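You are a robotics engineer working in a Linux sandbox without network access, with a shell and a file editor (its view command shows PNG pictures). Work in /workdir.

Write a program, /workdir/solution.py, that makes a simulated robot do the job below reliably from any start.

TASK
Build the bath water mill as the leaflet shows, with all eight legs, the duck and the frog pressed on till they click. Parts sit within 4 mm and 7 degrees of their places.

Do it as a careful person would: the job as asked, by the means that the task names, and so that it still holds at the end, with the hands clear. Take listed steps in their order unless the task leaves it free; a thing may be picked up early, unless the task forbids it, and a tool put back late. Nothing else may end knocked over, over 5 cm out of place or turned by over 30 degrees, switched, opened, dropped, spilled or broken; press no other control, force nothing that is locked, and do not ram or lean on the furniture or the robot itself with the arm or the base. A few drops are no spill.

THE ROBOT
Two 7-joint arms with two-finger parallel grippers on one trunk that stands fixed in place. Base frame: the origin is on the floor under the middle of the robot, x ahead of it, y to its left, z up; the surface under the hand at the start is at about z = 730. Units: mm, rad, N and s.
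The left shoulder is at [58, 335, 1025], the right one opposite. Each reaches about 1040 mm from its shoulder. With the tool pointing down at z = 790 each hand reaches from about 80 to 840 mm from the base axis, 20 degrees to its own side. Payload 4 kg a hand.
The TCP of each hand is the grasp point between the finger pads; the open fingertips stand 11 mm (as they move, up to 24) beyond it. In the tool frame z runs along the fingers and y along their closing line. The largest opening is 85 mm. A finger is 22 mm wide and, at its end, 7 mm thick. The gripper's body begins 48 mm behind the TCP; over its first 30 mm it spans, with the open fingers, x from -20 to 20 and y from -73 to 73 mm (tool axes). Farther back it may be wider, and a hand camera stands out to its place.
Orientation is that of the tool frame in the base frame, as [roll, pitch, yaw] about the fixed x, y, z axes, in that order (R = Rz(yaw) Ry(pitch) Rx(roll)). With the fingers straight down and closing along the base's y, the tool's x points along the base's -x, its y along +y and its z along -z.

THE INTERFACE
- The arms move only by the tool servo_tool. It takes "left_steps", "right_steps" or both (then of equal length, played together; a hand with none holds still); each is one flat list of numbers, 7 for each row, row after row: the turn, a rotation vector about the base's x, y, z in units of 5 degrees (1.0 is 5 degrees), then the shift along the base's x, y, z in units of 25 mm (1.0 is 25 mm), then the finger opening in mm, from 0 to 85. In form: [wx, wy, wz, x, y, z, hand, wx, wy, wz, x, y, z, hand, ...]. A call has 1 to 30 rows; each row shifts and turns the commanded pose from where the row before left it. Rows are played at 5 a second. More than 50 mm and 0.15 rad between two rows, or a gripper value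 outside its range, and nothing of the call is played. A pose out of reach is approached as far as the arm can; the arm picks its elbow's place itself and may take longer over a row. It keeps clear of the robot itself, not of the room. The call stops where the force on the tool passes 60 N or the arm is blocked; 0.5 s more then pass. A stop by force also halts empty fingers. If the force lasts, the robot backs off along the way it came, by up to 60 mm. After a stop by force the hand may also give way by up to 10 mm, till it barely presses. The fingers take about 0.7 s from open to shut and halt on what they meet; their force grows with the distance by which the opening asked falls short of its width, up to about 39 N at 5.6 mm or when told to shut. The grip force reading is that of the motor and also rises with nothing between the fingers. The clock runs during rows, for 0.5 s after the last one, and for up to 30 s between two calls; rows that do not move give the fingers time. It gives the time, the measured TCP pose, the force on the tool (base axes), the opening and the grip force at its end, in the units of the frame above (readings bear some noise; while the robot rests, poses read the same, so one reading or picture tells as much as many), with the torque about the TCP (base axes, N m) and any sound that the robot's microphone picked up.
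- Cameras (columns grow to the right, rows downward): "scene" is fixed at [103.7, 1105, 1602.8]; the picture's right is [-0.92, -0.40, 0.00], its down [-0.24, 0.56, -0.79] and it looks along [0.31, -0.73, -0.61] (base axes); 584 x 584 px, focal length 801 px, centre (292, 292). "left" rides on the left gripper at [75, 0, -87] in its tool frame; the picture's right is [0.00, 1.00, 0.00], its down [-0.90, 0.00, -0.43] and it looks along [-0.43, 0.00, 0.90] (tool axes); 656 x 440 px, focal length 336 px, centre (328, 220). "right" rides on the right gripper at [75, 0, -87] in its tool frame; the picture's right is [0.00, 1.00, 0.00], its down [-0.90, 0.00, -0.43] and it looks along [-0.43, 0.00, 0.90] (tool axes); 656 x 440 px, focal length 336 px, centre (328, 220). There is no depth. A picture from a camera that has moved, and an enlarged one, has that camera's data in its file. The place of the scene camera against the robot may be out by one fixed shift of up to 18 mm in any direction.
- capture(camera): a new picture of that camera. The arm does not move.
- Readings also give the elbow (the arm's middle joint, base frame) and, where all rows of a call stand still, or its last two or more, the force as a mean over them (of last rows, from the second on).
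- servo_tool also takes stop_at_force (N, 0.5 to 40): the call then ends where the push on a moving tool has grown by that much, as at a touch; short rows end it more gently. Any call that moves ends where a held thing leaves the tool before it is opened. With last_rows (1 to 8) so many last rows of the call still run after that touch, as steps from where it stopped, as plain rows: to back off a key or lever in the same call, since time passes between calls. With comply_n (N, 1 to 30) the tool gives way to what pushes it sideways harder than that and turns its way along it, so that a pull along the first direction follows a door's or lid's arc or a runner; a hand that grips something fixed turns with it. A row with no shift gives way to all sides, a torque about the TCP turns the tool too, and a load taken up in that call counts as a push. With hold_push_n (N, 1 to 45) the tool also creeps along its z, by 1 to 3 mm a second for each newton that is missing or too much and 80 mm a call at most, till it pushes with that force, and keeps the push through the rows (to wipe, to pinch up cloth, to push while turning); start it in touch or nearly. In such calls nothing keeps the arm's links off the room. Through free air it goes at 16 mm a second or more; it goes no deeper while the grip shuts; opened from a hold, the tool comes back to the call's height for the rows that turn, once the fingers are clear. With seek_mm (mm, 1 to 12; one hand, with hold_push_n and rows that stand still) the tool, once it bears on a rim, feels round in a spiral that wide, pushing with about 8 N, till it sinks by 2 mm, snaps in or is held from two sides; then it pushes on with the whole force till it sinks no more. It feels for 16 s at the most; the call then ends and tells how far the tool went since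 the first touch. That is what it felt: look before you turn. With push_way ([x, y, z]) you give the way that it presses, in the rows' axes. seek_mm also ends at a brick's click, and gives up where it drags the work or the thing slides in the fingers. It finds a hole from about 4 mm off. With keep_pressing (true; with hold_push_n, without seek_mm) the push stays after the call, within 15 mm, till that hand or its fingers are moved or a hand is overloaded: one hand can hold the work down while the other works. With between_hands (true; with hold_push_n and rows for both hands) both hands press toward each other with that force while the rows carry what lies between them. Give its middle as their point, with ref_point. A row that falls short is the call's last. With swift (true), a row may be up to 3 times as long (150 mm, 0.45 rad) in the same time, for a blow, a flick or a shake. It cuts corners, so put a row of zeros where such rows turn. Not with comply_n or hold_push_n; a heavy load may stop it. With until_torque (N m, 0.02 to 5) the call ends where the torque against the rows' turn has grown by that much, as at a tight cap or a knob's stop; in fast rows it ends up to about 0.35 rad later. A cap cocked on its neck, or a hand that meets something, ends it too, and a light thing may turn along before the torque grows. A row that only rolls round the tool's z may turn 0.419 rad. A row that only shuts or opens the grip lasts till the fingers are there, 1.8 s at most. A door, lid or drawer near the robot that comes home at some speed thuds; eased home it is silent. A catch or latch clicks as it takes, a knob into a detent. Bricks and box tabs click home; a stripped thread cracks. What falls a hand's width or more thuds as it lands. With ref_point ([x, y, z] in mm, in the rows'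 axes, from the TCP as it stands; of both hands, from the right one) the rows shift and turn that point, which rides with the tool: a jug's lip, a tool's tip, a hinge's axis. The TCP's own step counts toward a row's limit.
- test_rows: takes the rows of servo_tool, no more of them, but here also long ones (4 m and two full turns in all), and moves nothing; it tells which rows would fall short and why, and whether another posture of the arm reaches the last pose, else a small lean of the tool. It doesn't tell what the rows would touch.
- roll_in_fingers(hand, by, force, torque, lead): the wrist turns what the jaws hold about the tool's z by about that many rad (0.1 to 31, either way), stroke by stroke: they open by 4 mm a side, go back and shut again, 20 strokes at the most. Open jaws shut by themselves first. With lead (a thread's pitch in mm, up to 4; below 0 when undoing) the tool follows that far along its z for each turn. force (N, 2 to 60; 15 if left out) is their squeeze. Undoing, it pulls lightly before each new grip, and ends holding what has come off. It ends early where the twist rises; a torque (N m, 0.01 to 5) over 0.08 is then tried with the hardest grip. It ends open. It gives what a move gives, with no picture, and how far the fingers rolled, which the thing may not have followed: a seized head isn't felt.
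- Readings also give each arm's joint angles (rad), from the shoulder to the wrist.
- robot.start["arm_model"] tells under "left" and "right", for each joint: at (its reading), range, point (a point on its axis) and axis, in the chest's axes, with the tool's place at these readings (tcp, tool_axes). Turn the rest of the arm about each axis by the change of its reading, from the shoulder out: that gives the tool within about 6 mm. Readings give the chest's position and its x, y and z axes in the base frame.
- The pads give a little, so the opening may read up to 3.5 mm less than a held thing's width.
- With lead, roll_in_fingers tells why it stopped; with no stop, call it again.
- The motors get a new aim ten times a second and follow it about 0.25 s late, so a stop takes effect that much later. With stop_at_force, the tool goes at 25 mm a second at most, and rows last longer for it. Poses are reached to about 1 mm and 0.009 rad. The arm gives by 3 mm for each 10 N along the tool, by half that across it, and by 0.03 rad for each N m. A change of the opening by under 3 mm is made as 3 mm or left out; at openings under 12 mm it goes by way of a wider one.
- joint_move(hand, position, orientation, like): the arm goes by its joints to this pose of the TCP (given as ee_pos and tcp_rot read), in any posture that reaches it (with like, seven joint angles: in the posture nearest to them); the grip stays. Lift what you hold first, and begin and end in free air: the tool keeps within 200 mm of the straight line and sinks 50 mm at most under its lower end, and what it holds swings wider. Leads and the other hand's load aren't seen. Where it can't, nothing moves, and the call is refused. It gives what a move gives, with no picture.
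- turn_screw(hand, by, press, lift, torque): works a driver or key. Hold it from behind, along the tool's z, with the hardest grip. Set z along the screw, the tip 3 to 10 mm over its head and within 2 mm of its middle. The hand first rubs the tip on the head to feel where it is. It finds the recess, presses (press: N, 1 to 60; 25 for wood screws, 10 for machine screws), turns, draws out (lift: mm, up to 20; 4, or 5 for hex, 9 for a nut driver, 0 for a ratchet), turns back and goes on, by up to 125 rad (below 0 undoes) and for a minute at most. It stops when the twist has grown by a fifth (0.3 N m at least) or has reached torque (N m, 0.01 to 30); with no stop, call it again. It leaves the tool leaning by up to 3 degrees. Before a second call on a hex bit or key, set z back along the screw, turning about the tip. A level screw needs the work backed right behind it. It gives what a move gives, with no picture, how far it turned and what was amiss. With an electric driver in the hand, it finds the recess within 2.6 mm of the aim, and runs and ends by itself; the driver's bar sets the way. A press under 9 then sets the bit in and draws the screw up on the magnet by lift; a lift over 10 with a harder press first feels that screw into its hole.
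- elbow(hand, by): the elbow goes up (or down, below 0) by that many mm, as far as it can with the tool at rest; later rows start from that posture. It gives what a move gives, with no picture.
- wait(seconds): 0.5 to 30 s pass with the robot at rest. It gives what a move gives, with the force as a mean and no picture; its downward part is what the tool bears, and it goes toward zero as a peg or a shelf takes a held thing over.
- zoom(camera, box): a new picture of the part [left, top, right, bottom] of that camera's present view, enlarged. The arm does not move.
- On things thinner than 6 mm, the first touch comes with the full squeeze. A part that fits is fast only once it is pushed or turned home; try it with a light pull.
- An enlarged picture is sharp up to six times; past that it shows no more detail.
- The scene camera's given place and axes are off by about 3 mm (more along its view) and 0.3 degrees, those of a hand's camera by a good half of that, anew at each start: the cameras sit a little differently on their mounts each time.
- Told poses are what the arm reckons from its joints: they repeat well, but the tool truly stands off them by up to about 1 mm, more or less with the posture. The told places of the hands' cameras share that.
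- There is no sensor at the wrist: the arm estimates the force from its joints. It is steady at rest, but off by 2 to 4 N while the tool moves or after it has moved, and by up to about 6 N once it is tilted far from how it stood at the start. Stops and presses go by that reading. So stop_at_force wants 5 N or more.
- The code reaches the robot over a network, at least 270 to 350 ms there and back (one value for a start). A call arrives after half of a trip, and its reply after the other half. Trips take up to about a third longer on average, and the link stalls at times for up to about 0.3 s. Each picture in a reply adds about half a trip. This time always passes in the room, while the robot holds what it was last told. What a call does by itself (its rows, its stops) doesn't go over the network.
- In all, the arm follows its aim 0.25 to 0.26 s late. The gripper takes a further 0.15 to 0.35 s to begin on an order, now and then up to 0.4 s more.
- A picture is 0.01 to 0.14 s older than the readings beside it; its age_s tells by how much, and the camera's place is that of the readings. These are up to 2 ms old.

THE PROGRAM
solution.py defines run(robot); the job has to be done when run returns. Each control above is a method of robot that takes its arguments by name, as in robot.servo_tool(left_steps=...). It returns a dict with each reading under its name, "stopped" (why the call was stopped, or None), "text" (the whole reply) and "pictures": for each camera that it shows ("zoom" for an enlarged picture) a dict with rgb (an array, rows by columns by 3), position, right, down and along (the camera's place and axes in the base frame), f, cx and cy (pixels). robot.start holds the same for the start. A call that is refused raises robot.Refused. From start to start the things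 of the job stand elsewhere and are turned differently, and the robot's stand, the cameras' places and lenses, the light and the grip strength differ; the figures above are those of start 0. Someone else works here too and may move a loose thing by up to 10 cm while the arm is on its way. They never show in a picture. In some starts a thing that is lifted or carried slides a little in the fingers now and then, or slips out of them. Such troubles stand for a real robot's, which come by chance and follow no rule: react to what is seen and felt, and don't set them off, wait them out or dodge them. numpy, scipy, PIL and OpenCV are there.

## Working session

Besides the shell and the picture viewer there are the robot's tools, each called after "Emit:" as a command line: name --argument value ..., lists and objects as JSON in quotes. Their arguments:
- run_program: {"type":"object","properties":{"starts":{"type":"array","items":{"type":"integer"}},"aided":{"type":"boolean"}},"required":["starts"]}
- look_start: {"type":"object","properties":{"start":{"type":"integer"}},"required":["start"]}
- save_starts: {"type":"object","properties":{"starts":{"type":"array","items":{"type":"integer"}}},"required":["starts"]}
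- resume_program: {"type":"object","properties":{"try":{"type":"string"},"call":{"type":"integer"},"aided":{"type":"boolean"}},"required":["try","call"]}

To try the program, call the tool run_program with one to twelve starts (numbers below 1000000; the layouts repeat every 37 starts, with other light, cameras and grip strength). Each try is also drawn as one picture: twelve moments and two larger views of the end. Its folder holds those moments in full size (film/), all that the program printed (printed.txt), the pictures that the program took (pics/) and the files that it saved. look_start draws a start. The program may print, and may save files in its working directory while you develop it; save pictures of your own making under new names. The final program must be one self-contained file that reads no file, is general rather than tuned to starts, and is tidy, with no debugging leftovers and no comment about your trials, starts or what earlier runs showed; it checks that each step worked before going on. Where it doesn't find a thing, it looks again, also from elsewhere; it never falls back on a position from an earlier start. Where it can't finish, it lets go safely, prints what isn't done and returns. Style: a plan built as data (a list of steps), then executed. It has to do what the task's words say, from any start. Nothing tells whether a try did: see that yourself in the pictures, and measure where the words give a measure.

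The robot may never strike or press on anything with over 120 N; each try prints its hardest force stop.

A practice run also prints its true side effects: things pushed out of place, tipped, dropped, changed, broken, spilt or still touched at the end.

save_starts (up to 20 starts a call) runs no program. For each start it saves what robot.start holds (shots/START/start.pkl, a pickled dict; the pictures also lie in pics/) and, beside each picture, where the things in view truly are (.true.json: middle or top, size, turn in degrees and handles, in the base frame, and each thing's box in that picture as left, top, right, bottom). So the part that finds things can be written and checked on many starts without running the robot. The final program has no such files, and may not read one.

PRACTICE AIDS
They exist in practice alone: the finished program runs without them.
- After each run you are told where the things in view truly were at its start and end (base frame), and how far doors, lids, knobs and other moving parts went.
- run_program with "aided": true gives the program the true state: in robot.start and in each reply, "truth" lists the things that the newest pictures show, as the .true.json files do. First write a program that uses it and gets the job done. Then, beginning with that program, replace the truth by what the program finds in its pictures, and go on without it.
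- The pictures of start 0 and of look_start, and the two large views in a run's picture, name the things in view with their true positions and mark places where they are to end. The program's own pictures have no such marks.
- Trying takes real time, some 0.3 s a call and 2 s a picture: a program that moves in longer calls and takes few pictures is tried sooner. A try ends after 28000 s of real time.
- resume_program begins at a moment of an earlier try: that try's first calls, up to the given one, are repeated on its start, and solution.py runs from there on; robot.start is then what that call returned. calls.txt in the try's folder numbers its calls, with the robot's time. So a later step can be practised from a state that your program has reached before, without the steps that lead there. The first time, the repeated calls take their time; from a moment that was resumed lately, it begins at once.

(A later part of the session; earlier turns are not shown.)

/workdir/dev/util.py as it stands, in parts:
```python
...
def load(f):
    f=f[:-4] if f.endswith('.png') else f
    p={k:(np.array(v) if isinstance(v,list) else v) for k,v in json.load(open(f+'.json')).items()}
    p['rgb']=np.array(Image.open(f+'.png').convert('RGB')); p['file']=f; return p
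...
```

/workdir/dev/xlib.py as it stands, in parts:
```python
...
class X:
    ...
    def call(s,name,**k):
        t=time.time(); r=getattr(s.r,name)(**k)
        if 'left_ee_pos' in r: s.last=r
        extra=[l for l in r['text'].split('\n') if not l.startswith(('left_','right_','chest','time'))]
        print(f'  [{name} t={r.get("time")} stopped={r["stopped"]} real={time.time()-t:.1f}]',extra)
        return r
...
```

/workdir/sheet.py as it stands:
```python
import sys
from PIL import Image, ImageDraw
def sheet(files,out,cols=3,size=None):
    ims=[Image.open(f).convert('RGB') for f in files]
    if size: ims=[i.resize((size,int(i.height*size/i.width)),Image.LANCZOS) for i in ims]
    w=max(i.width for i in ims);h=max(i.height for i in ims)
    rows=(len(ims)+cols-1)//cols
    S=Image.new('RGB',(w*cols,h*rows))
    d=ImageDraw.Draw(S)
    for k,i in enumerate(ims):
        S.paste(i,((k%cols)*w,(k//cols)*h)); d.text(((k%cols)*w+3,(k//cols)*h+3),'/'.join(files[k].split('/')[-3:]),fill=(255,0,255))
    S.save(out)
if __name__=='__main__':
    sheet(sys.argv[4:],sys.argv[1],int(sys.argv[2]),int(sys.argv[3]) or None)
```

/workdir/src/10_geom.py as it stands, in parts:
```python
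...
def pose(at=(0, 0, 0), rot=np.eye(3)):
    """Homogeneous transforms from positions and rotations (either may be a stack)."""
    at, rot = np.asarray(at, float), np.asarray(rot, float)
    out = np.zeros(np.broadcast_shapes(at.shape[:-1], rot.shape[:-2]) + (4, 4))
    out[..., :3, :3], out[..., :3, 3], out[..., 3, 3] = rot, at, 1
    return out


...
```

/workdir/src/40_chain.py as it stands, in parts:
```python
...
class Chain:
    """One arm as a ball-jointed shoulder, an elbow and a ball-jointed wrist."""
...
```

View /workdir/start0/pics/000_scene.png

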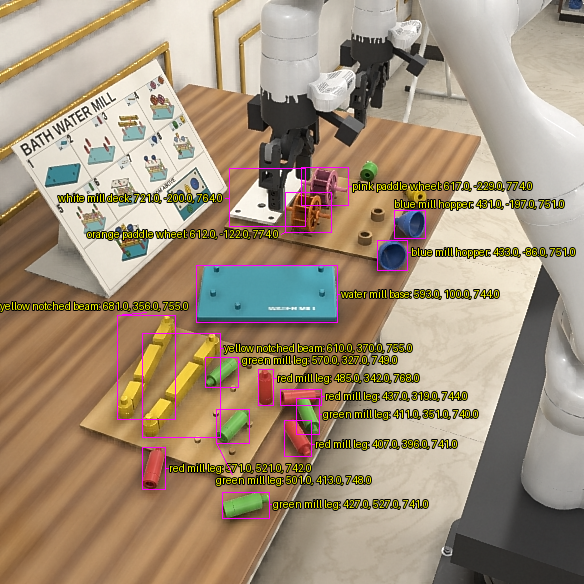

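View /workdir/start0/pics/000_left.png

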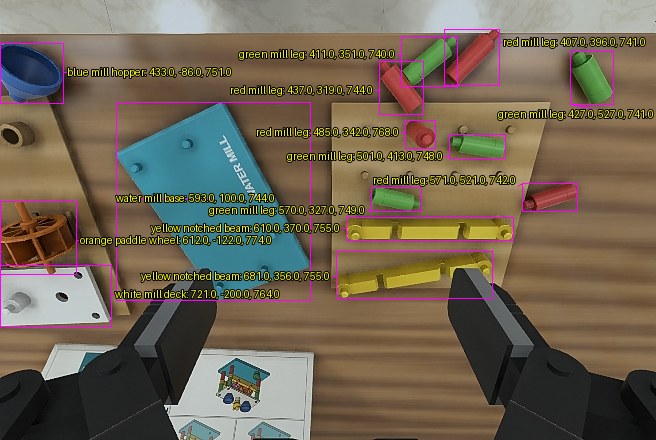

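View /workdir/start0/pics/000_right.png

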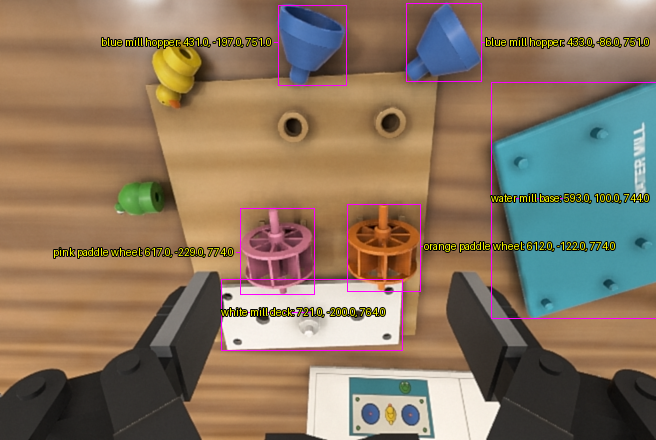

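```bash
cd /workdir; cat stats.py; ls shots/3 shots/3/pics; python -c "
import json
for t in json.load(open('shots/3/pics/000_scene.true.json')) if isinstance(json.load(open('shots/3/pics/000_scene.true.json')),list) else [json.load(open('shots/3/pics/000_scene.true.json'))]: print(t)
" | cut -c1-600 | head -30; cat dev/m5.py dev/m2.py
```

```text
import json,pickle,collections
D=collections.defaultdict(list)
for s in range(27):
    t=json.load(open(f'shots/{s}/pics/000_scene.true.json'))['things']
    st=pickle.load(open(f'shots/{s}/start.pkl','rb'))
    print(s,len(t),st['left_ee_pos'],st['right_ee_pos'],st['chest position'],st['pictures']['scene']['position'],st['pictures']['scene']['f'],st['pictures']['left']['f'],st['pictures']['right']['f'])
    for x in t: D[x['name']].append((s,*[int(v) for v in x['centre']],int(x['yaw']),x['tilt']))
for k,v in D.items():
    print(k); 
    if 'leg' in k:
        import numpy as np
        a=np.array(v); print(a.min(0),a.max(0)); print([x for x in v if abs(x[5]-90)>5])
    else: print(' '.join(str(x).replace(' ','') for x in v))
shots/3:
pics
start.pkl

shots/3/pics:
000_left.json
000_left.png
000_left.true.json
000_right.json
000_right.png
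000_right.true.json
000_scene.json
000_scene.png
000_scene.true.json
{'time_s': 0.0, 'things': [{'name': 'water mill base', 'centre': [523.0, 73.0, 744.0], 'size': [240.0, 150.0, 27.0], 'yaw': -88.0, 'tilt': 0, 'foot_top_z': [730.0, 757.0], 'box': [228, 232, 360, 333]}, {'name': 'yellow notched beam', 'centre': [510.0, 370.0, 755.0], 'size': [212.0, 22.0, 35.0], 'yaw': -90.0, 'tilt': 0, 'foot_top_z': [738.0, 773.0], 'box': [101, 308, 206, 346]}, {'name': 'yellow notched beam', 'centre': [580.0, 436.0, 755.0], 'size': [212.0, 22.0, 35.0], 'yaw': -75.0, 'tilt': 0, 'foot_top_z': [738.0, 773.0], 'box': [106, 283, 151, 315]}, {'name': 'orange paddle wheel', 'centre'
from shapefit import *
AX=np.array([[0,1,0],[-0.9026,0,-0.4304],[-0.4304,0,0.9026]])
vs=[]
for s in range(27):
    st=pickle.load(open(f'../shots/{s}/start.pkl','rb'))
    for h in('left','right'):
        p=dict(st['pictures'][h]); p.update(position=np.array([75,0,-87.3]),right=AX[0],down=AX[1],along=AX[2])
        vs.append(View(p,wood_gain([p]),dark=.58))
def pads(w=42.5,t=7,hx=11,tip=11,r=6,bt=13,bx=7.5,bz=4,cr=2):
    a=np.radians(np.arange(0,91,22.5)); prof=[(s*(hx-r+r*np.cos(b)),tip-r+r*np.sin(b)) for s in(-1,1) for b in a]+[(-hx,-26),(hx,-26)]
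    S=[]
    for s in(-1,1):
        S.append((DARK,np.array([(x,s*y,z) for x,z in prof for y in(w,w+t)])))
        S.append((-DARK,block((-10,10),(s*(w+4),s*(w+15)),(-45,6))))
        S.append((-DARK,block((-20,20),(s*(w-4),s*(w+15)),(-45,-24))))
    return Shape(S)
P=dict(w=42.5,t=7,hx=11,tip=11,r=6)
for it in range(3):
    sh=pads(**P)
    Ts=[fit(sh,pose(),[v],spread=(.01,.01,.01,3,3,3),reaches=(5,3,2,1,.8,.8)) for v in vs]
    d=np.array([T[:3,3] for T in Ts]); print(d.mean(0).round(2),d.std(0).round(2),(d@AX.T).std(0).round(2),np.round(np.percentile([agreement(sh,T,[v])[0] for T,v in zip(Ts,vs)],[0,10,50]),2))
    # shape step with per-view shift
    E=[]
    for T,v in zip(Ts,vs):
        l,uv,n,c=outline(sh,T,v); m=find_edges(v,uv,n,c,3); ok=~np.isnan(m); E.append(((uv+m[:,None]*n)[ok],(l[:,2]/v.f)[ok]))
    names=['t','hx','tip','r']
    def res(x):
        p=dict(P);p.update({k:P[k]+x[i] for i,k in enumerate(names)}); s=pads(**p); out=[]
        for k,(v,(e,sc)) in enumerate(zip(vs,E)):
            tc=inverse(pose(v.eye,v.axes.T))@shifted(Ts[k],x[4+3*k:7+3*k])
            r=np.min([(e@h[1].T-h[2]).max(1) for h in [hull_of(v,apply(tc,s.solids[j][1])) for j in(0,3)]],0)*sc/.25
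            out.append(np.sign(r)*np.sqrt(np.log1p(r*r))*.5)
        return np.concatenate(out+[(d.ravel()+x[4:])/1.8])
    x=least_squares(res,np.zeros(4+3*54),diff_step=None,x_scale=1,max_nfev=4,jac='2-point').x
    P.update({k:P[k]+x[i] for i,k in enumerate(names)}); print(P)
print(d[[0,1,46,47]].round(2))
tile([cv2.resize(draw(v,[(sh,T)])[255:385,110:240],None,fx=2.4,fy=2.4,interpolation=cv2.INTER_CUBIC) for v,T in zip(vs[:6],Ts)],6,'/workdir/tmp/a.png')
from shapefit import *
A='005_start0';B='006_start23'
def leg(r=10.5,h=48,sr=5,sh=58.7,tr=3.3,H=61): return Shape([(GREEN,rod(r,0,h)),(GREEN,lathe([(sr,h-1),(sr,sh),(tr,H)]))])
def lying(c,yaw,half,t=90): 
    R=turn(EZ,yaw)@turn(EX,t); return pose(np.array(c)-R[:,2]*half,R)
obs=[(lying([427,527,741],-47,30.5),views(A,[47,51],'left')),(lying([570,327,749],167,30.5),views(A,[44,55,58],'left')),(lying([504,264,748],281,30.5),views(B,[83,86,88],'left'))]
p,ims=shapefit(leg,dict(r=10.5,h=49.5,sr=5,sh=59,tr=3.,H=61),obs)
def hop(R=27,H=52,h1=40,r0=11,h0=15,sr=7,c=2,tr=5): return Shape([(BLUE,lathe([(r0,h0),(R,h1),(R,H)],sides=40)),(BLUE,lathe([(tr,0),(sr,c),(sr,h0+1)]))])
vs=views(A,[17,21],'right')
best=max([fit(hop(),lying([431,-197,751],y,26,75),vs) for y in range(0,360,30)],key=lambda T:agreement(hop(),T,vs)[0])
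p,i1=shapefit(hop,dict(R=27,H=52,h1=40,r0=11,h0=15,sr=7,c=2,tr=5),[(best,vs),(pose([430,-225,740]),views(B,[44,47,49],'right'))],fixed=['R'])
def wheel(R=36,a=17,t=2.5,hr=7.5,hl=24,ar=3.5,al=50): return Shape([(ORANGE,rod(R,a-t,a)),(ORANGE,rod(R,-a,t-a)),(-ORANGE,rod(R-.8,-a,a)),(ORANGE,lathe([(hr-1.5,-hl),(hr,1.5-hl),(hr,hl-1.5),(hr-1.5,hl)])),(ORANGE,lathe([(ar-.7,-al),(ar,.7-al),(ar,al-.7),(ar-.7,al)]))])
p,i2=shapefit(wheel,dict(R=36,a=19,t=2.5,hr=7.5,hl=24,ar=3.7,al=50),[(lying([553,-228,774],92,0),views(B,[52,54,57],'right')),(lying([612,-122,774],93,0),views(A,[24,28],'right'))])
def deck(L=110,W=49,t=5,hx=95,hy=35,hr=6,fx=50,fr=8):
    ring=lambda r,z,x,y:lathe([(r,z)],(x,y,0))
    return Shape([(WHITE,block((-L,L),(-W,W),(0,t)))],[(ring(r,t,x,y),ring(r,0,x,y)) for r,x,y in [(hr,a*hx,b*hy) for a in(-1,1) for b in(-1,1)]+[(fr,-fx,0),(fr,fx,0)]])
p,i3=shapefit(deck,dict(L=110,W=49,t=5,hx=94.5,hy=34,hr=6,fx=52,fr=8),[(pose([661,-307,746],turn(EZ,-88)),views(B,[59,62,64],'right')),(pose([721,-200,746],turn(EZ,-87)),views(A,[32,35],'right'))])
def frog(fr=15,fh=12,r1=13,z1=12,r2=17,z2=20,r3=15,z3=29,r4=8,z4=35,ex=7,ey=6.5,ez=37,er=5):
    return Shape([(GREEN,rod(fr,0,fh)),(GREEN,lathe([(r1,z1),(r2,z2),(r3,z3),(r4,z4)]))]+[(GREEN,ball((er,)*3,(ex,y,ez))) for y in(-ey,ey)])
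vs=views(B,[25,29,33,36,40],'right'); 
best=max([fit(frog(),pose([518,-430,738],turn(EZ,y)),vs,spread=(3,3,30,30,30,2)) for y in range(0,360,30)],key=lambda T:agreement(frog(),T,vs)[0])
vs2=views(A,[10,14],'right')
b2=max([fit(frog(),lying([570,-365,747],0,20)@pose(rot=turn(EZ,y)),vs2) for y in range(0,360,30)],key=lambda T:agreement(frog(),T,vs2)[0])
p,i4=shapefit(frog,dict(fr=15,fh=12,r1=13,z1=12,r2=17,z2=20,r3=15,z3=29,r4=8,z4=35,ex=7,ey=6.5,ez=37,er=5),[(best,vs),(b2,vs2)])
def duck(fr=15,fh=12,r1=10,z1=12,r2=17,z2=20,r3=16,z3=27,r4=9,z4=33,s=1.4,hx=11,hz=40,hr=10.5,tx=-22,tz=31,tr=5.5,tl=7,th=5.5,bx=0):
    return Shape([(YELLOW,rod(fr,0,fh)),(YELLOW,lathe([(r1,z1),(r2,z2),(r3,z3),(r4,z4)],(bx,0,0),(s,1,1),16)),(YELLOW,ball((hr,)*3,(hx,0,hz))),(YELLOW,ball((tl,tr,th),(tx,0,tz)))])
vs=views(B,[7,11,15,18,22],'right'); vs2=views(A,[3,7],'right')
best=fit(duck(),pose([444,-409,738],turn(EZ,182)),vs,spread=(3,3,30,30,30,2))
b2=max([fit(duck(),lying([450,-303,752],a,22,t)@pose(rot=turn(EZ,y)),vs2) for y in range(0,360,45) for a in(30,60) for t in (90,110)],key=lambda T:agreement(duck(),T,vs2,1.5)[0])
p,i5=shapefit(duck,dict(fr=15,fh=12,r1=10,z1=12,r2=17,z2=20,r3=16,z3=27,r4=9,z4=33,s=1.4,hx=11,hz=40,hr=10.5,tx=-22,tz=31,tr=5.5,tl=7,th=5.5,bx=0),[(best,vs),(b2,vs2)],rounds=(4,3,2,1.5,1,.7,.7))
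tile([i1[0],i2[0],i2[2],i3[0],i4[2],i4[4],i4[6],i5[0],i5[1],i5[4],i5[5],i5[6]],4,'/workdir/tmp/a.png',480)
```

```bash
cd /workdir; python sheet.py tmp/a.png 5 390 $(for s in $(seq 1 20); do echo shots/$s/pics/000_left.png; done); python sheet.py tmp/b.png 5 390 $(for s in $(seq 1 20); do echo shots/$s/pics/000_right.png; done)
```

```text
(no output)
```

View /workdir/tmp/a.png

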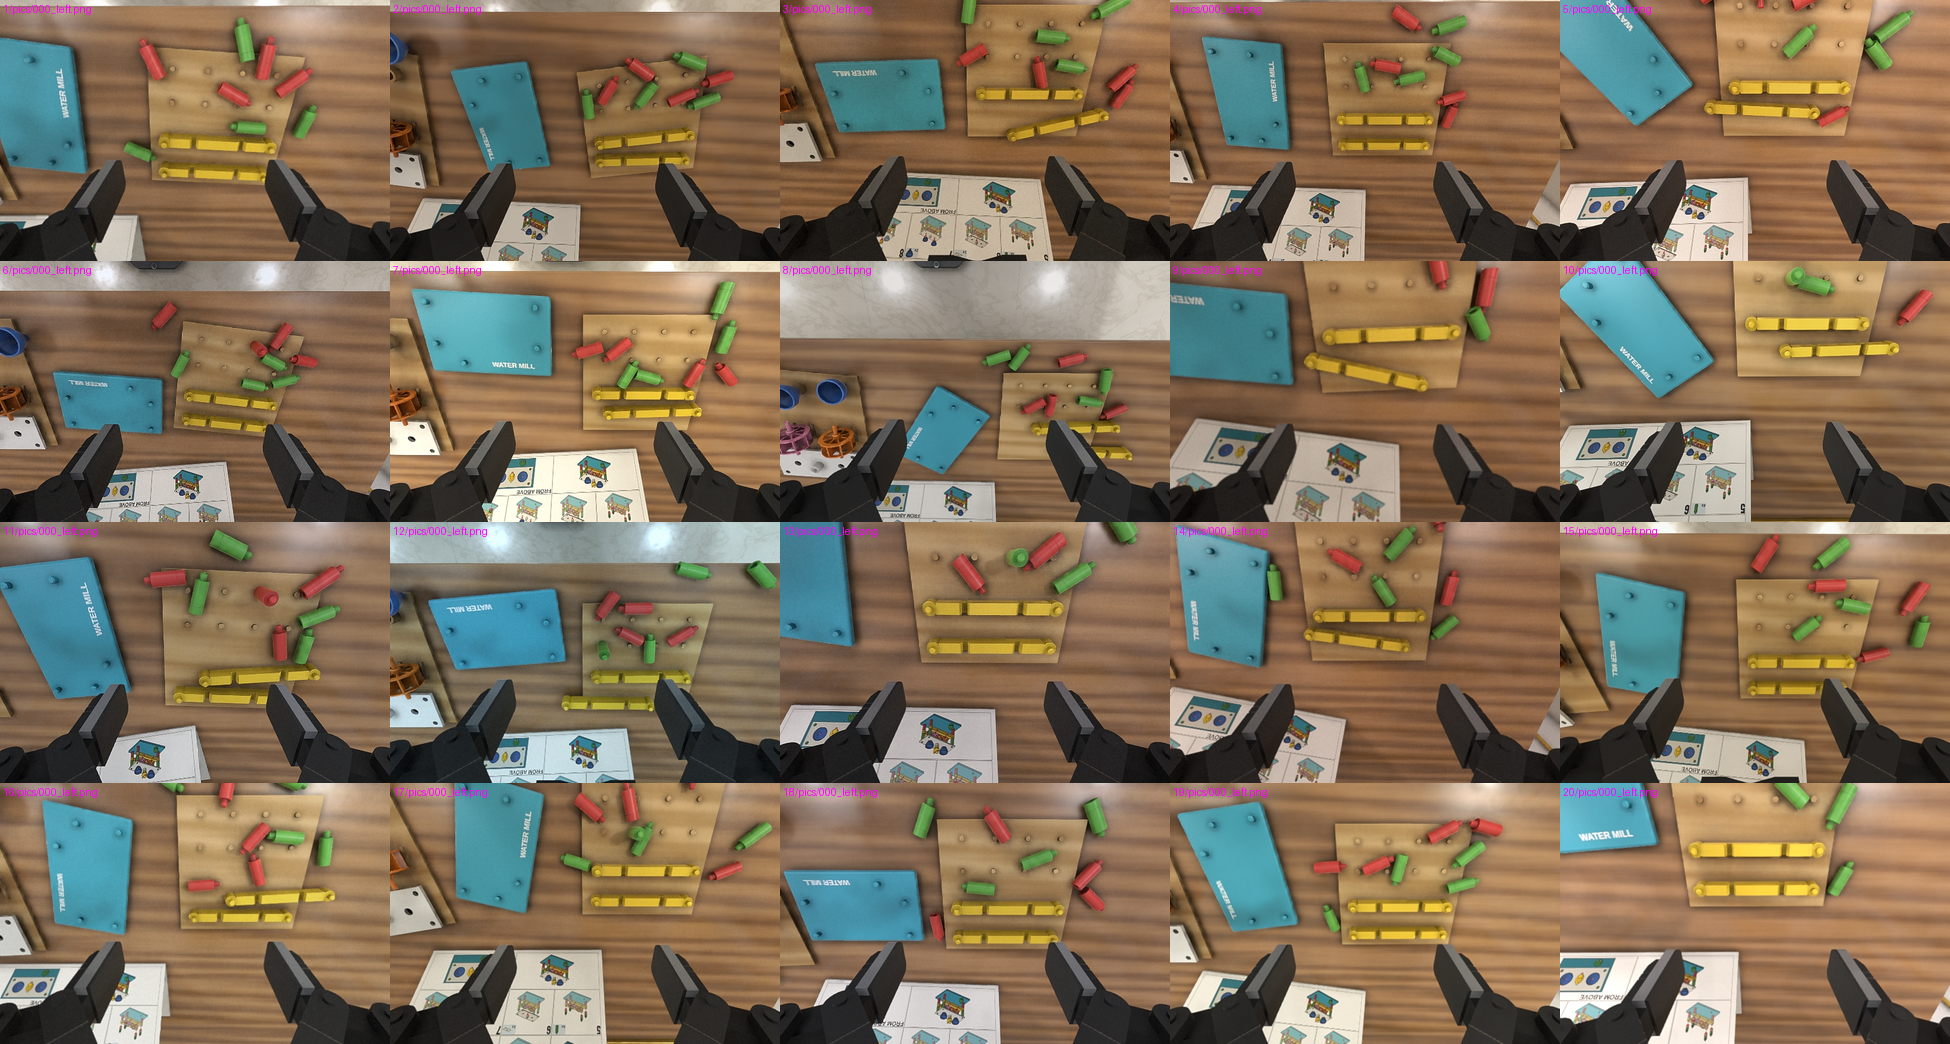

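View /workdir/tmp/b.png

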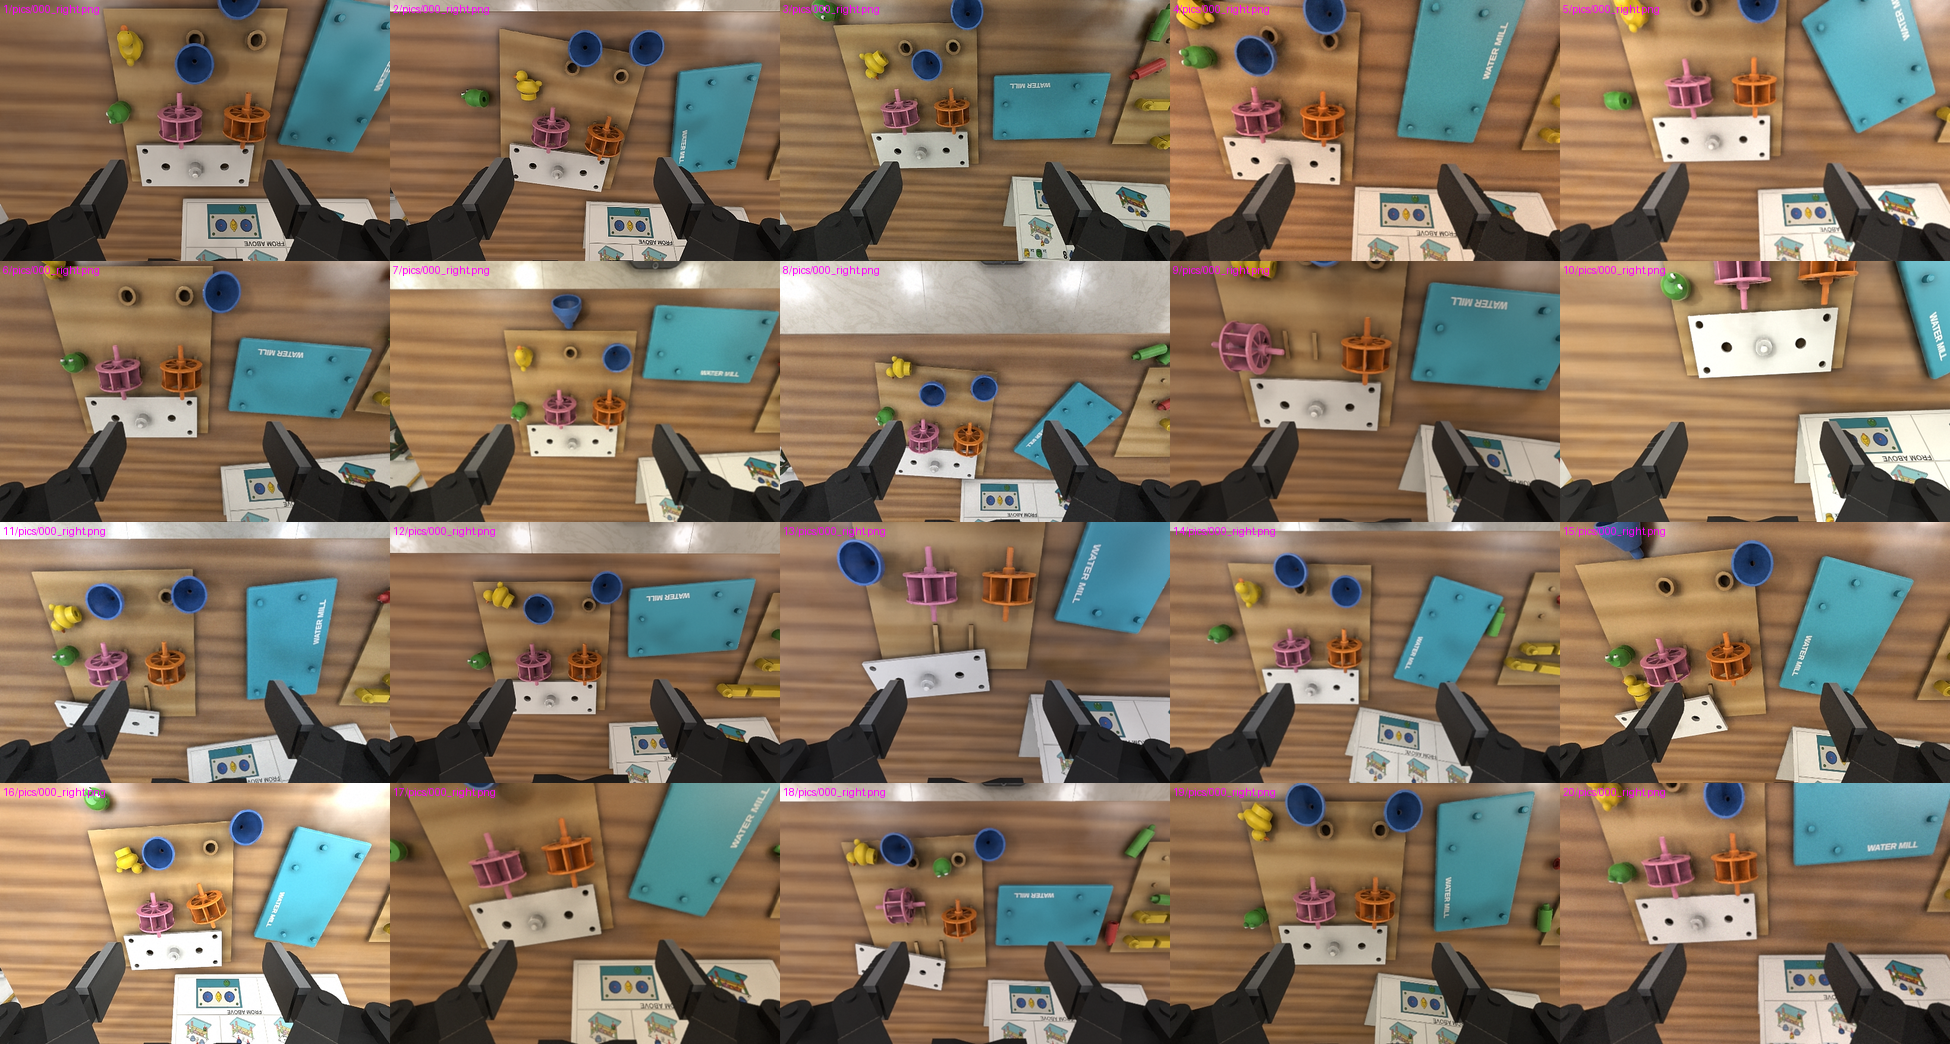

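```bash
cd /workdir; python - <<'E'
import pickle,numpy as np
st=pickle.load(open('shots/3/start.pkl','rb'))
print(st.keys())
for h in('left','right'): print(np.array(st['arm_model'][h]['range']).T)
exec(open('src/10_geom.py').read());exec(open('src/40_chain.py').read())
c=Chain(st['arm_model']['left'],pose(st['chest position'],np.array(st['chest axes']).T)); print(c.upper,c.fore,c.hand,c.shoulder,c.signs)
a=[]
for s in range(27):
    st=pickle.load(open(f'shots/{s}/start.pkl','rb')); a.append(st['left_ee_pos']+st['right_ee_pos']+st['chest position'])
print(np.min(a,0),np.max(a,0))
E
cat runs/008_start0/calls.txt | cut -c1-200 | head -30; ls runs/008_start0; sed -n 1,30p runs/008_start0/log.txt | cut -c1-260
```

```text
dict_keys(['stopped', 'text', 'time', 'left_ee_pos', 'left_tcp_rot', 'left_ft_force', 'left_wrist_torque', 'left_grip_width', 'left_grasp_force', 'left_joint angles', 'left_elbow', 'right_ee_pos', 'right_tcp_rot', 'right_ft_force', 'right_wrist_torque', 'right_grip_width', 'right_grasp_force', 'right_joint angles', 'right_elbow', 'chest position', 'chest axes', 'pictures', 'arm_model'])
[[-3.05433 -2.19911 -3.05433  0.03491 -3.05433 -2.04204 -3.05433]
 [ 3.05433  2.19911  3.05433  2.53073  3.05433  2.04204  3.05433]]
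[[-3.05433 -2.19911 -3.05433  0.03491 -3.05433 -2.04204 -3.05433]
 [ 3.05433  2.19911  3.05433  2.53073  3.05433  2.04204  3.05433]]
420.82309822537064 314.51538913064337 309.50027463638867 [  63.5  326.  1024.7] [-1.  1.  1.  1.  1.  1.  1.]
[ 4.1930e+02  8.5400e+01  9.7280e+02  3.7310e+02 -3.3750e+02  9.7130e+02
 -3.0000e-01 -2.0000e-01  1.0245e+03] [ 5.7870e+02  3.9890e+02  1.0799e+03  5.5750e+02 -3.8500e+01  1.0759e+03
  2.0000e-01  2.0000e-01  1.0251e+03]
1 3.2 s servo_tool
2 5.6 s joint_move
3 6.1 s capture
4 7.4 s servo_tool
5 7.7 s capture
6 12.9 s joint_move
7 13.4 s capture
8 14.9 s servo_tool
9 15.4 s capture
10 23.3 s joint_move
11 23.8 s capture
12 25.3 s servo_tool
13 25.6 s capture
14 29.4 s joint_move
15 29.8 s capture
16 31.1 s servo_tool
17 31.5 s capture
18 48.5 s joint_move
19 48.8 s capture
20 50.2 s servo_tool
21 50.8 s capture
22 65.1 s joint_move
23 65.5 s capture
24 66.8 s servo_tool
25 67.3 s capture
26 68.7 s servo_tool
27 69.1 s capture
28 70.4 s servo_tool
29 70.8 s capture
30 72.1 s servo_tool
calls.txt
film
film.png
log.txt
pics
printed.txt
solution.py
[-1.49083398  0.72412448  0.05247967]
  [servo_tool t=3.2 stopped=None real=0.9] ["right joints allow a turn about the tool's z of: [6.283, -0.698]"]
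  move right [ 400.3 -448.8 1049.5] err [ 0.3  1.2 -0.5] [0. 0. 0.] F [-1.1, -0.5, 0.4] T [0.01, -0.15, 0.01] w 85.1 0.0 q [-1.293, 0.391, -1.321, 1.676, 0.386, 1.379, 3.058]
  [joint_move t=5.6 stopped=None real=0.6] []
  jm 4 0.74 [-0.06  0.91 -1.02  1.35  0.77  1.31  2.16] [-0.04  0.91 -0.99  1.34  0.76  1.29  2.17] [-0.4 -0.7 -0.1] [0.09 0.   0.09] fk [0.5 0.5 0.1]
  [capture t=None stopped=None real=0.6] ['taken']
   base [592.8 101.  729.7] -156.76 by tcp [593.2 100.4 729.5]
  [servo_tool t=7.4 stopped=None real=0.3] ["left joints allow a turn about the tool's z of: [1.047, -6.283]"]
  move left [556.1  99.3 863.5] err [0.4 0.  0.9] [-0.11 -0.   -0.07] F [0.3, -0.4, -0.7] T [-0.12, -0.17, -0.06] w 85.1 0.0 q [-0.038, 0.946, -0.967, 1.375, 0.789, 1.227, 2.149]
  [capture t=None stopped=None real=0.4] ['taken']
   base [593.  100.6 729.2] -156.77 by tcp [593.2  99.8 730. ]
  [joint_move t=12.9 stopped=None real=1.3] []
  jm 4 0.84 [-0.12  0.93 -1.    1.27  0.65  1.2   0.75] [-0.1   0.94 -0.96  1.26  0.62  1.18  0.78] [0.3 0.4 0.1] [0.09 0.09 0.09] fk [0.1 0.3 0.1]
  [capture t=None stopped=None real=0.6] ['taken']
   base [592.4 101.2 729.4] -156.75 by tcp [592.2 100.7 729.5]
  [servo_tool t=14.9 stopped=None real=0.3] ["left joints allow a turn about the tool's z of: [2.618, -4.887]"]
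  move left [592.9  89.2 866.9] err [-0.4 -0.5  0. ] [ 0.    0.   -0.11] F [0.4, 0.2, -0.9] T [-0.24, 0.0, -0.21] w 85.1 0.0 q [-0.098, 0.965, -0.93, 1.3, 0.644, 1.117, 0.763]
  [capture t=None stopped=None real=0.4] ['taken']
   base [592.5 100.9 729.7] -156.78 by tcp [592.6 100.9 730. ]
  [joint_move t=23.3 stopped=None real=1.9] []
  jm 4 0.74 [-0.13  0.82 -1.16  1.79  1.33  1.06 -1.55] [-0.1   0.81 -1.09  1.78  1.31  1.   -1.53] [ 0.6  0.2 -0.1] [-0.19  0.08  0.03] fk [-0.4  0.1  0.3]
  [capture t=None stopped=None real=0.6] ['taken']
   base [592.1 100.4 729.1] -156.8 by tcp [592.3  99.9 729.4]
  [servo_tool t=25.3 stopped=None real=0.4] ["left joints allow a turn about the tool's z of: [4.712, -3.491]"]
  move left [563.4  99.9 864.3] err [-1.2 -0.3  0. ] [0.1  0.   0.05] F [-0.4, 1.3, -0.8] T [-0.21, -0.16, -0.09] w 85.1 0.0 q [-0.082, 0.857, -1.051, 1.812, 1.391, 0.977, -1.611]
  [capture t=None stopped=None real=0.4] ['taken']
   base [592.3 100.2 729.7] -156.83 by tcp [592.2 100.  729.3]
  [joint_move t=29.4 stopped=None real=0.9] []
  jm 4 0.62 [-0.1   0.93 -1.    1.26  0.77  1.34 -2.43] [-0.12  0.97 -1.04  1.25  0.82  1.35 -2.45] [-0.6  0.3 -0.4] [ 0.    0.09 -0.1 ] fk [-0.5 -0.4 -0.2]
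  [capture t=None stopped=None real=0.6] ['taken']
```

```bash
cd /workdir; cat > dev/e4.py <<'E'
import contextlib
def run(robot):
  with open('log.txt','w') as f, contextlib.redirect_stdout(f):
    x=X(robot); out=[]
    def both(l,r):
        d={h:np.array([p[0]+75,p[1],993])-x.pose(h)[0] for h,p in(('left',l),('right',r))}
        n=int(max(np.linalg.norm(v) for v in d.values())/48)+1
        x.call('servo_tool',**{h+'_steps':[0,0,0,*map(float,v/n/25),85]*n for h,v in d.items()})
        for h in d:
            r=x.call('capture',camera=h); out.append(r.get('truth'))
    both((290,170),(290,-320)); both((290,440),(290,-60)); both((550,440),(550,-60)); both((550,170),(550,-320))
    json.dump(out,open('truth.json','w'))
E
cat dev/xlib.py dev/e4.py > solution.py
```

```text
(no output)
```

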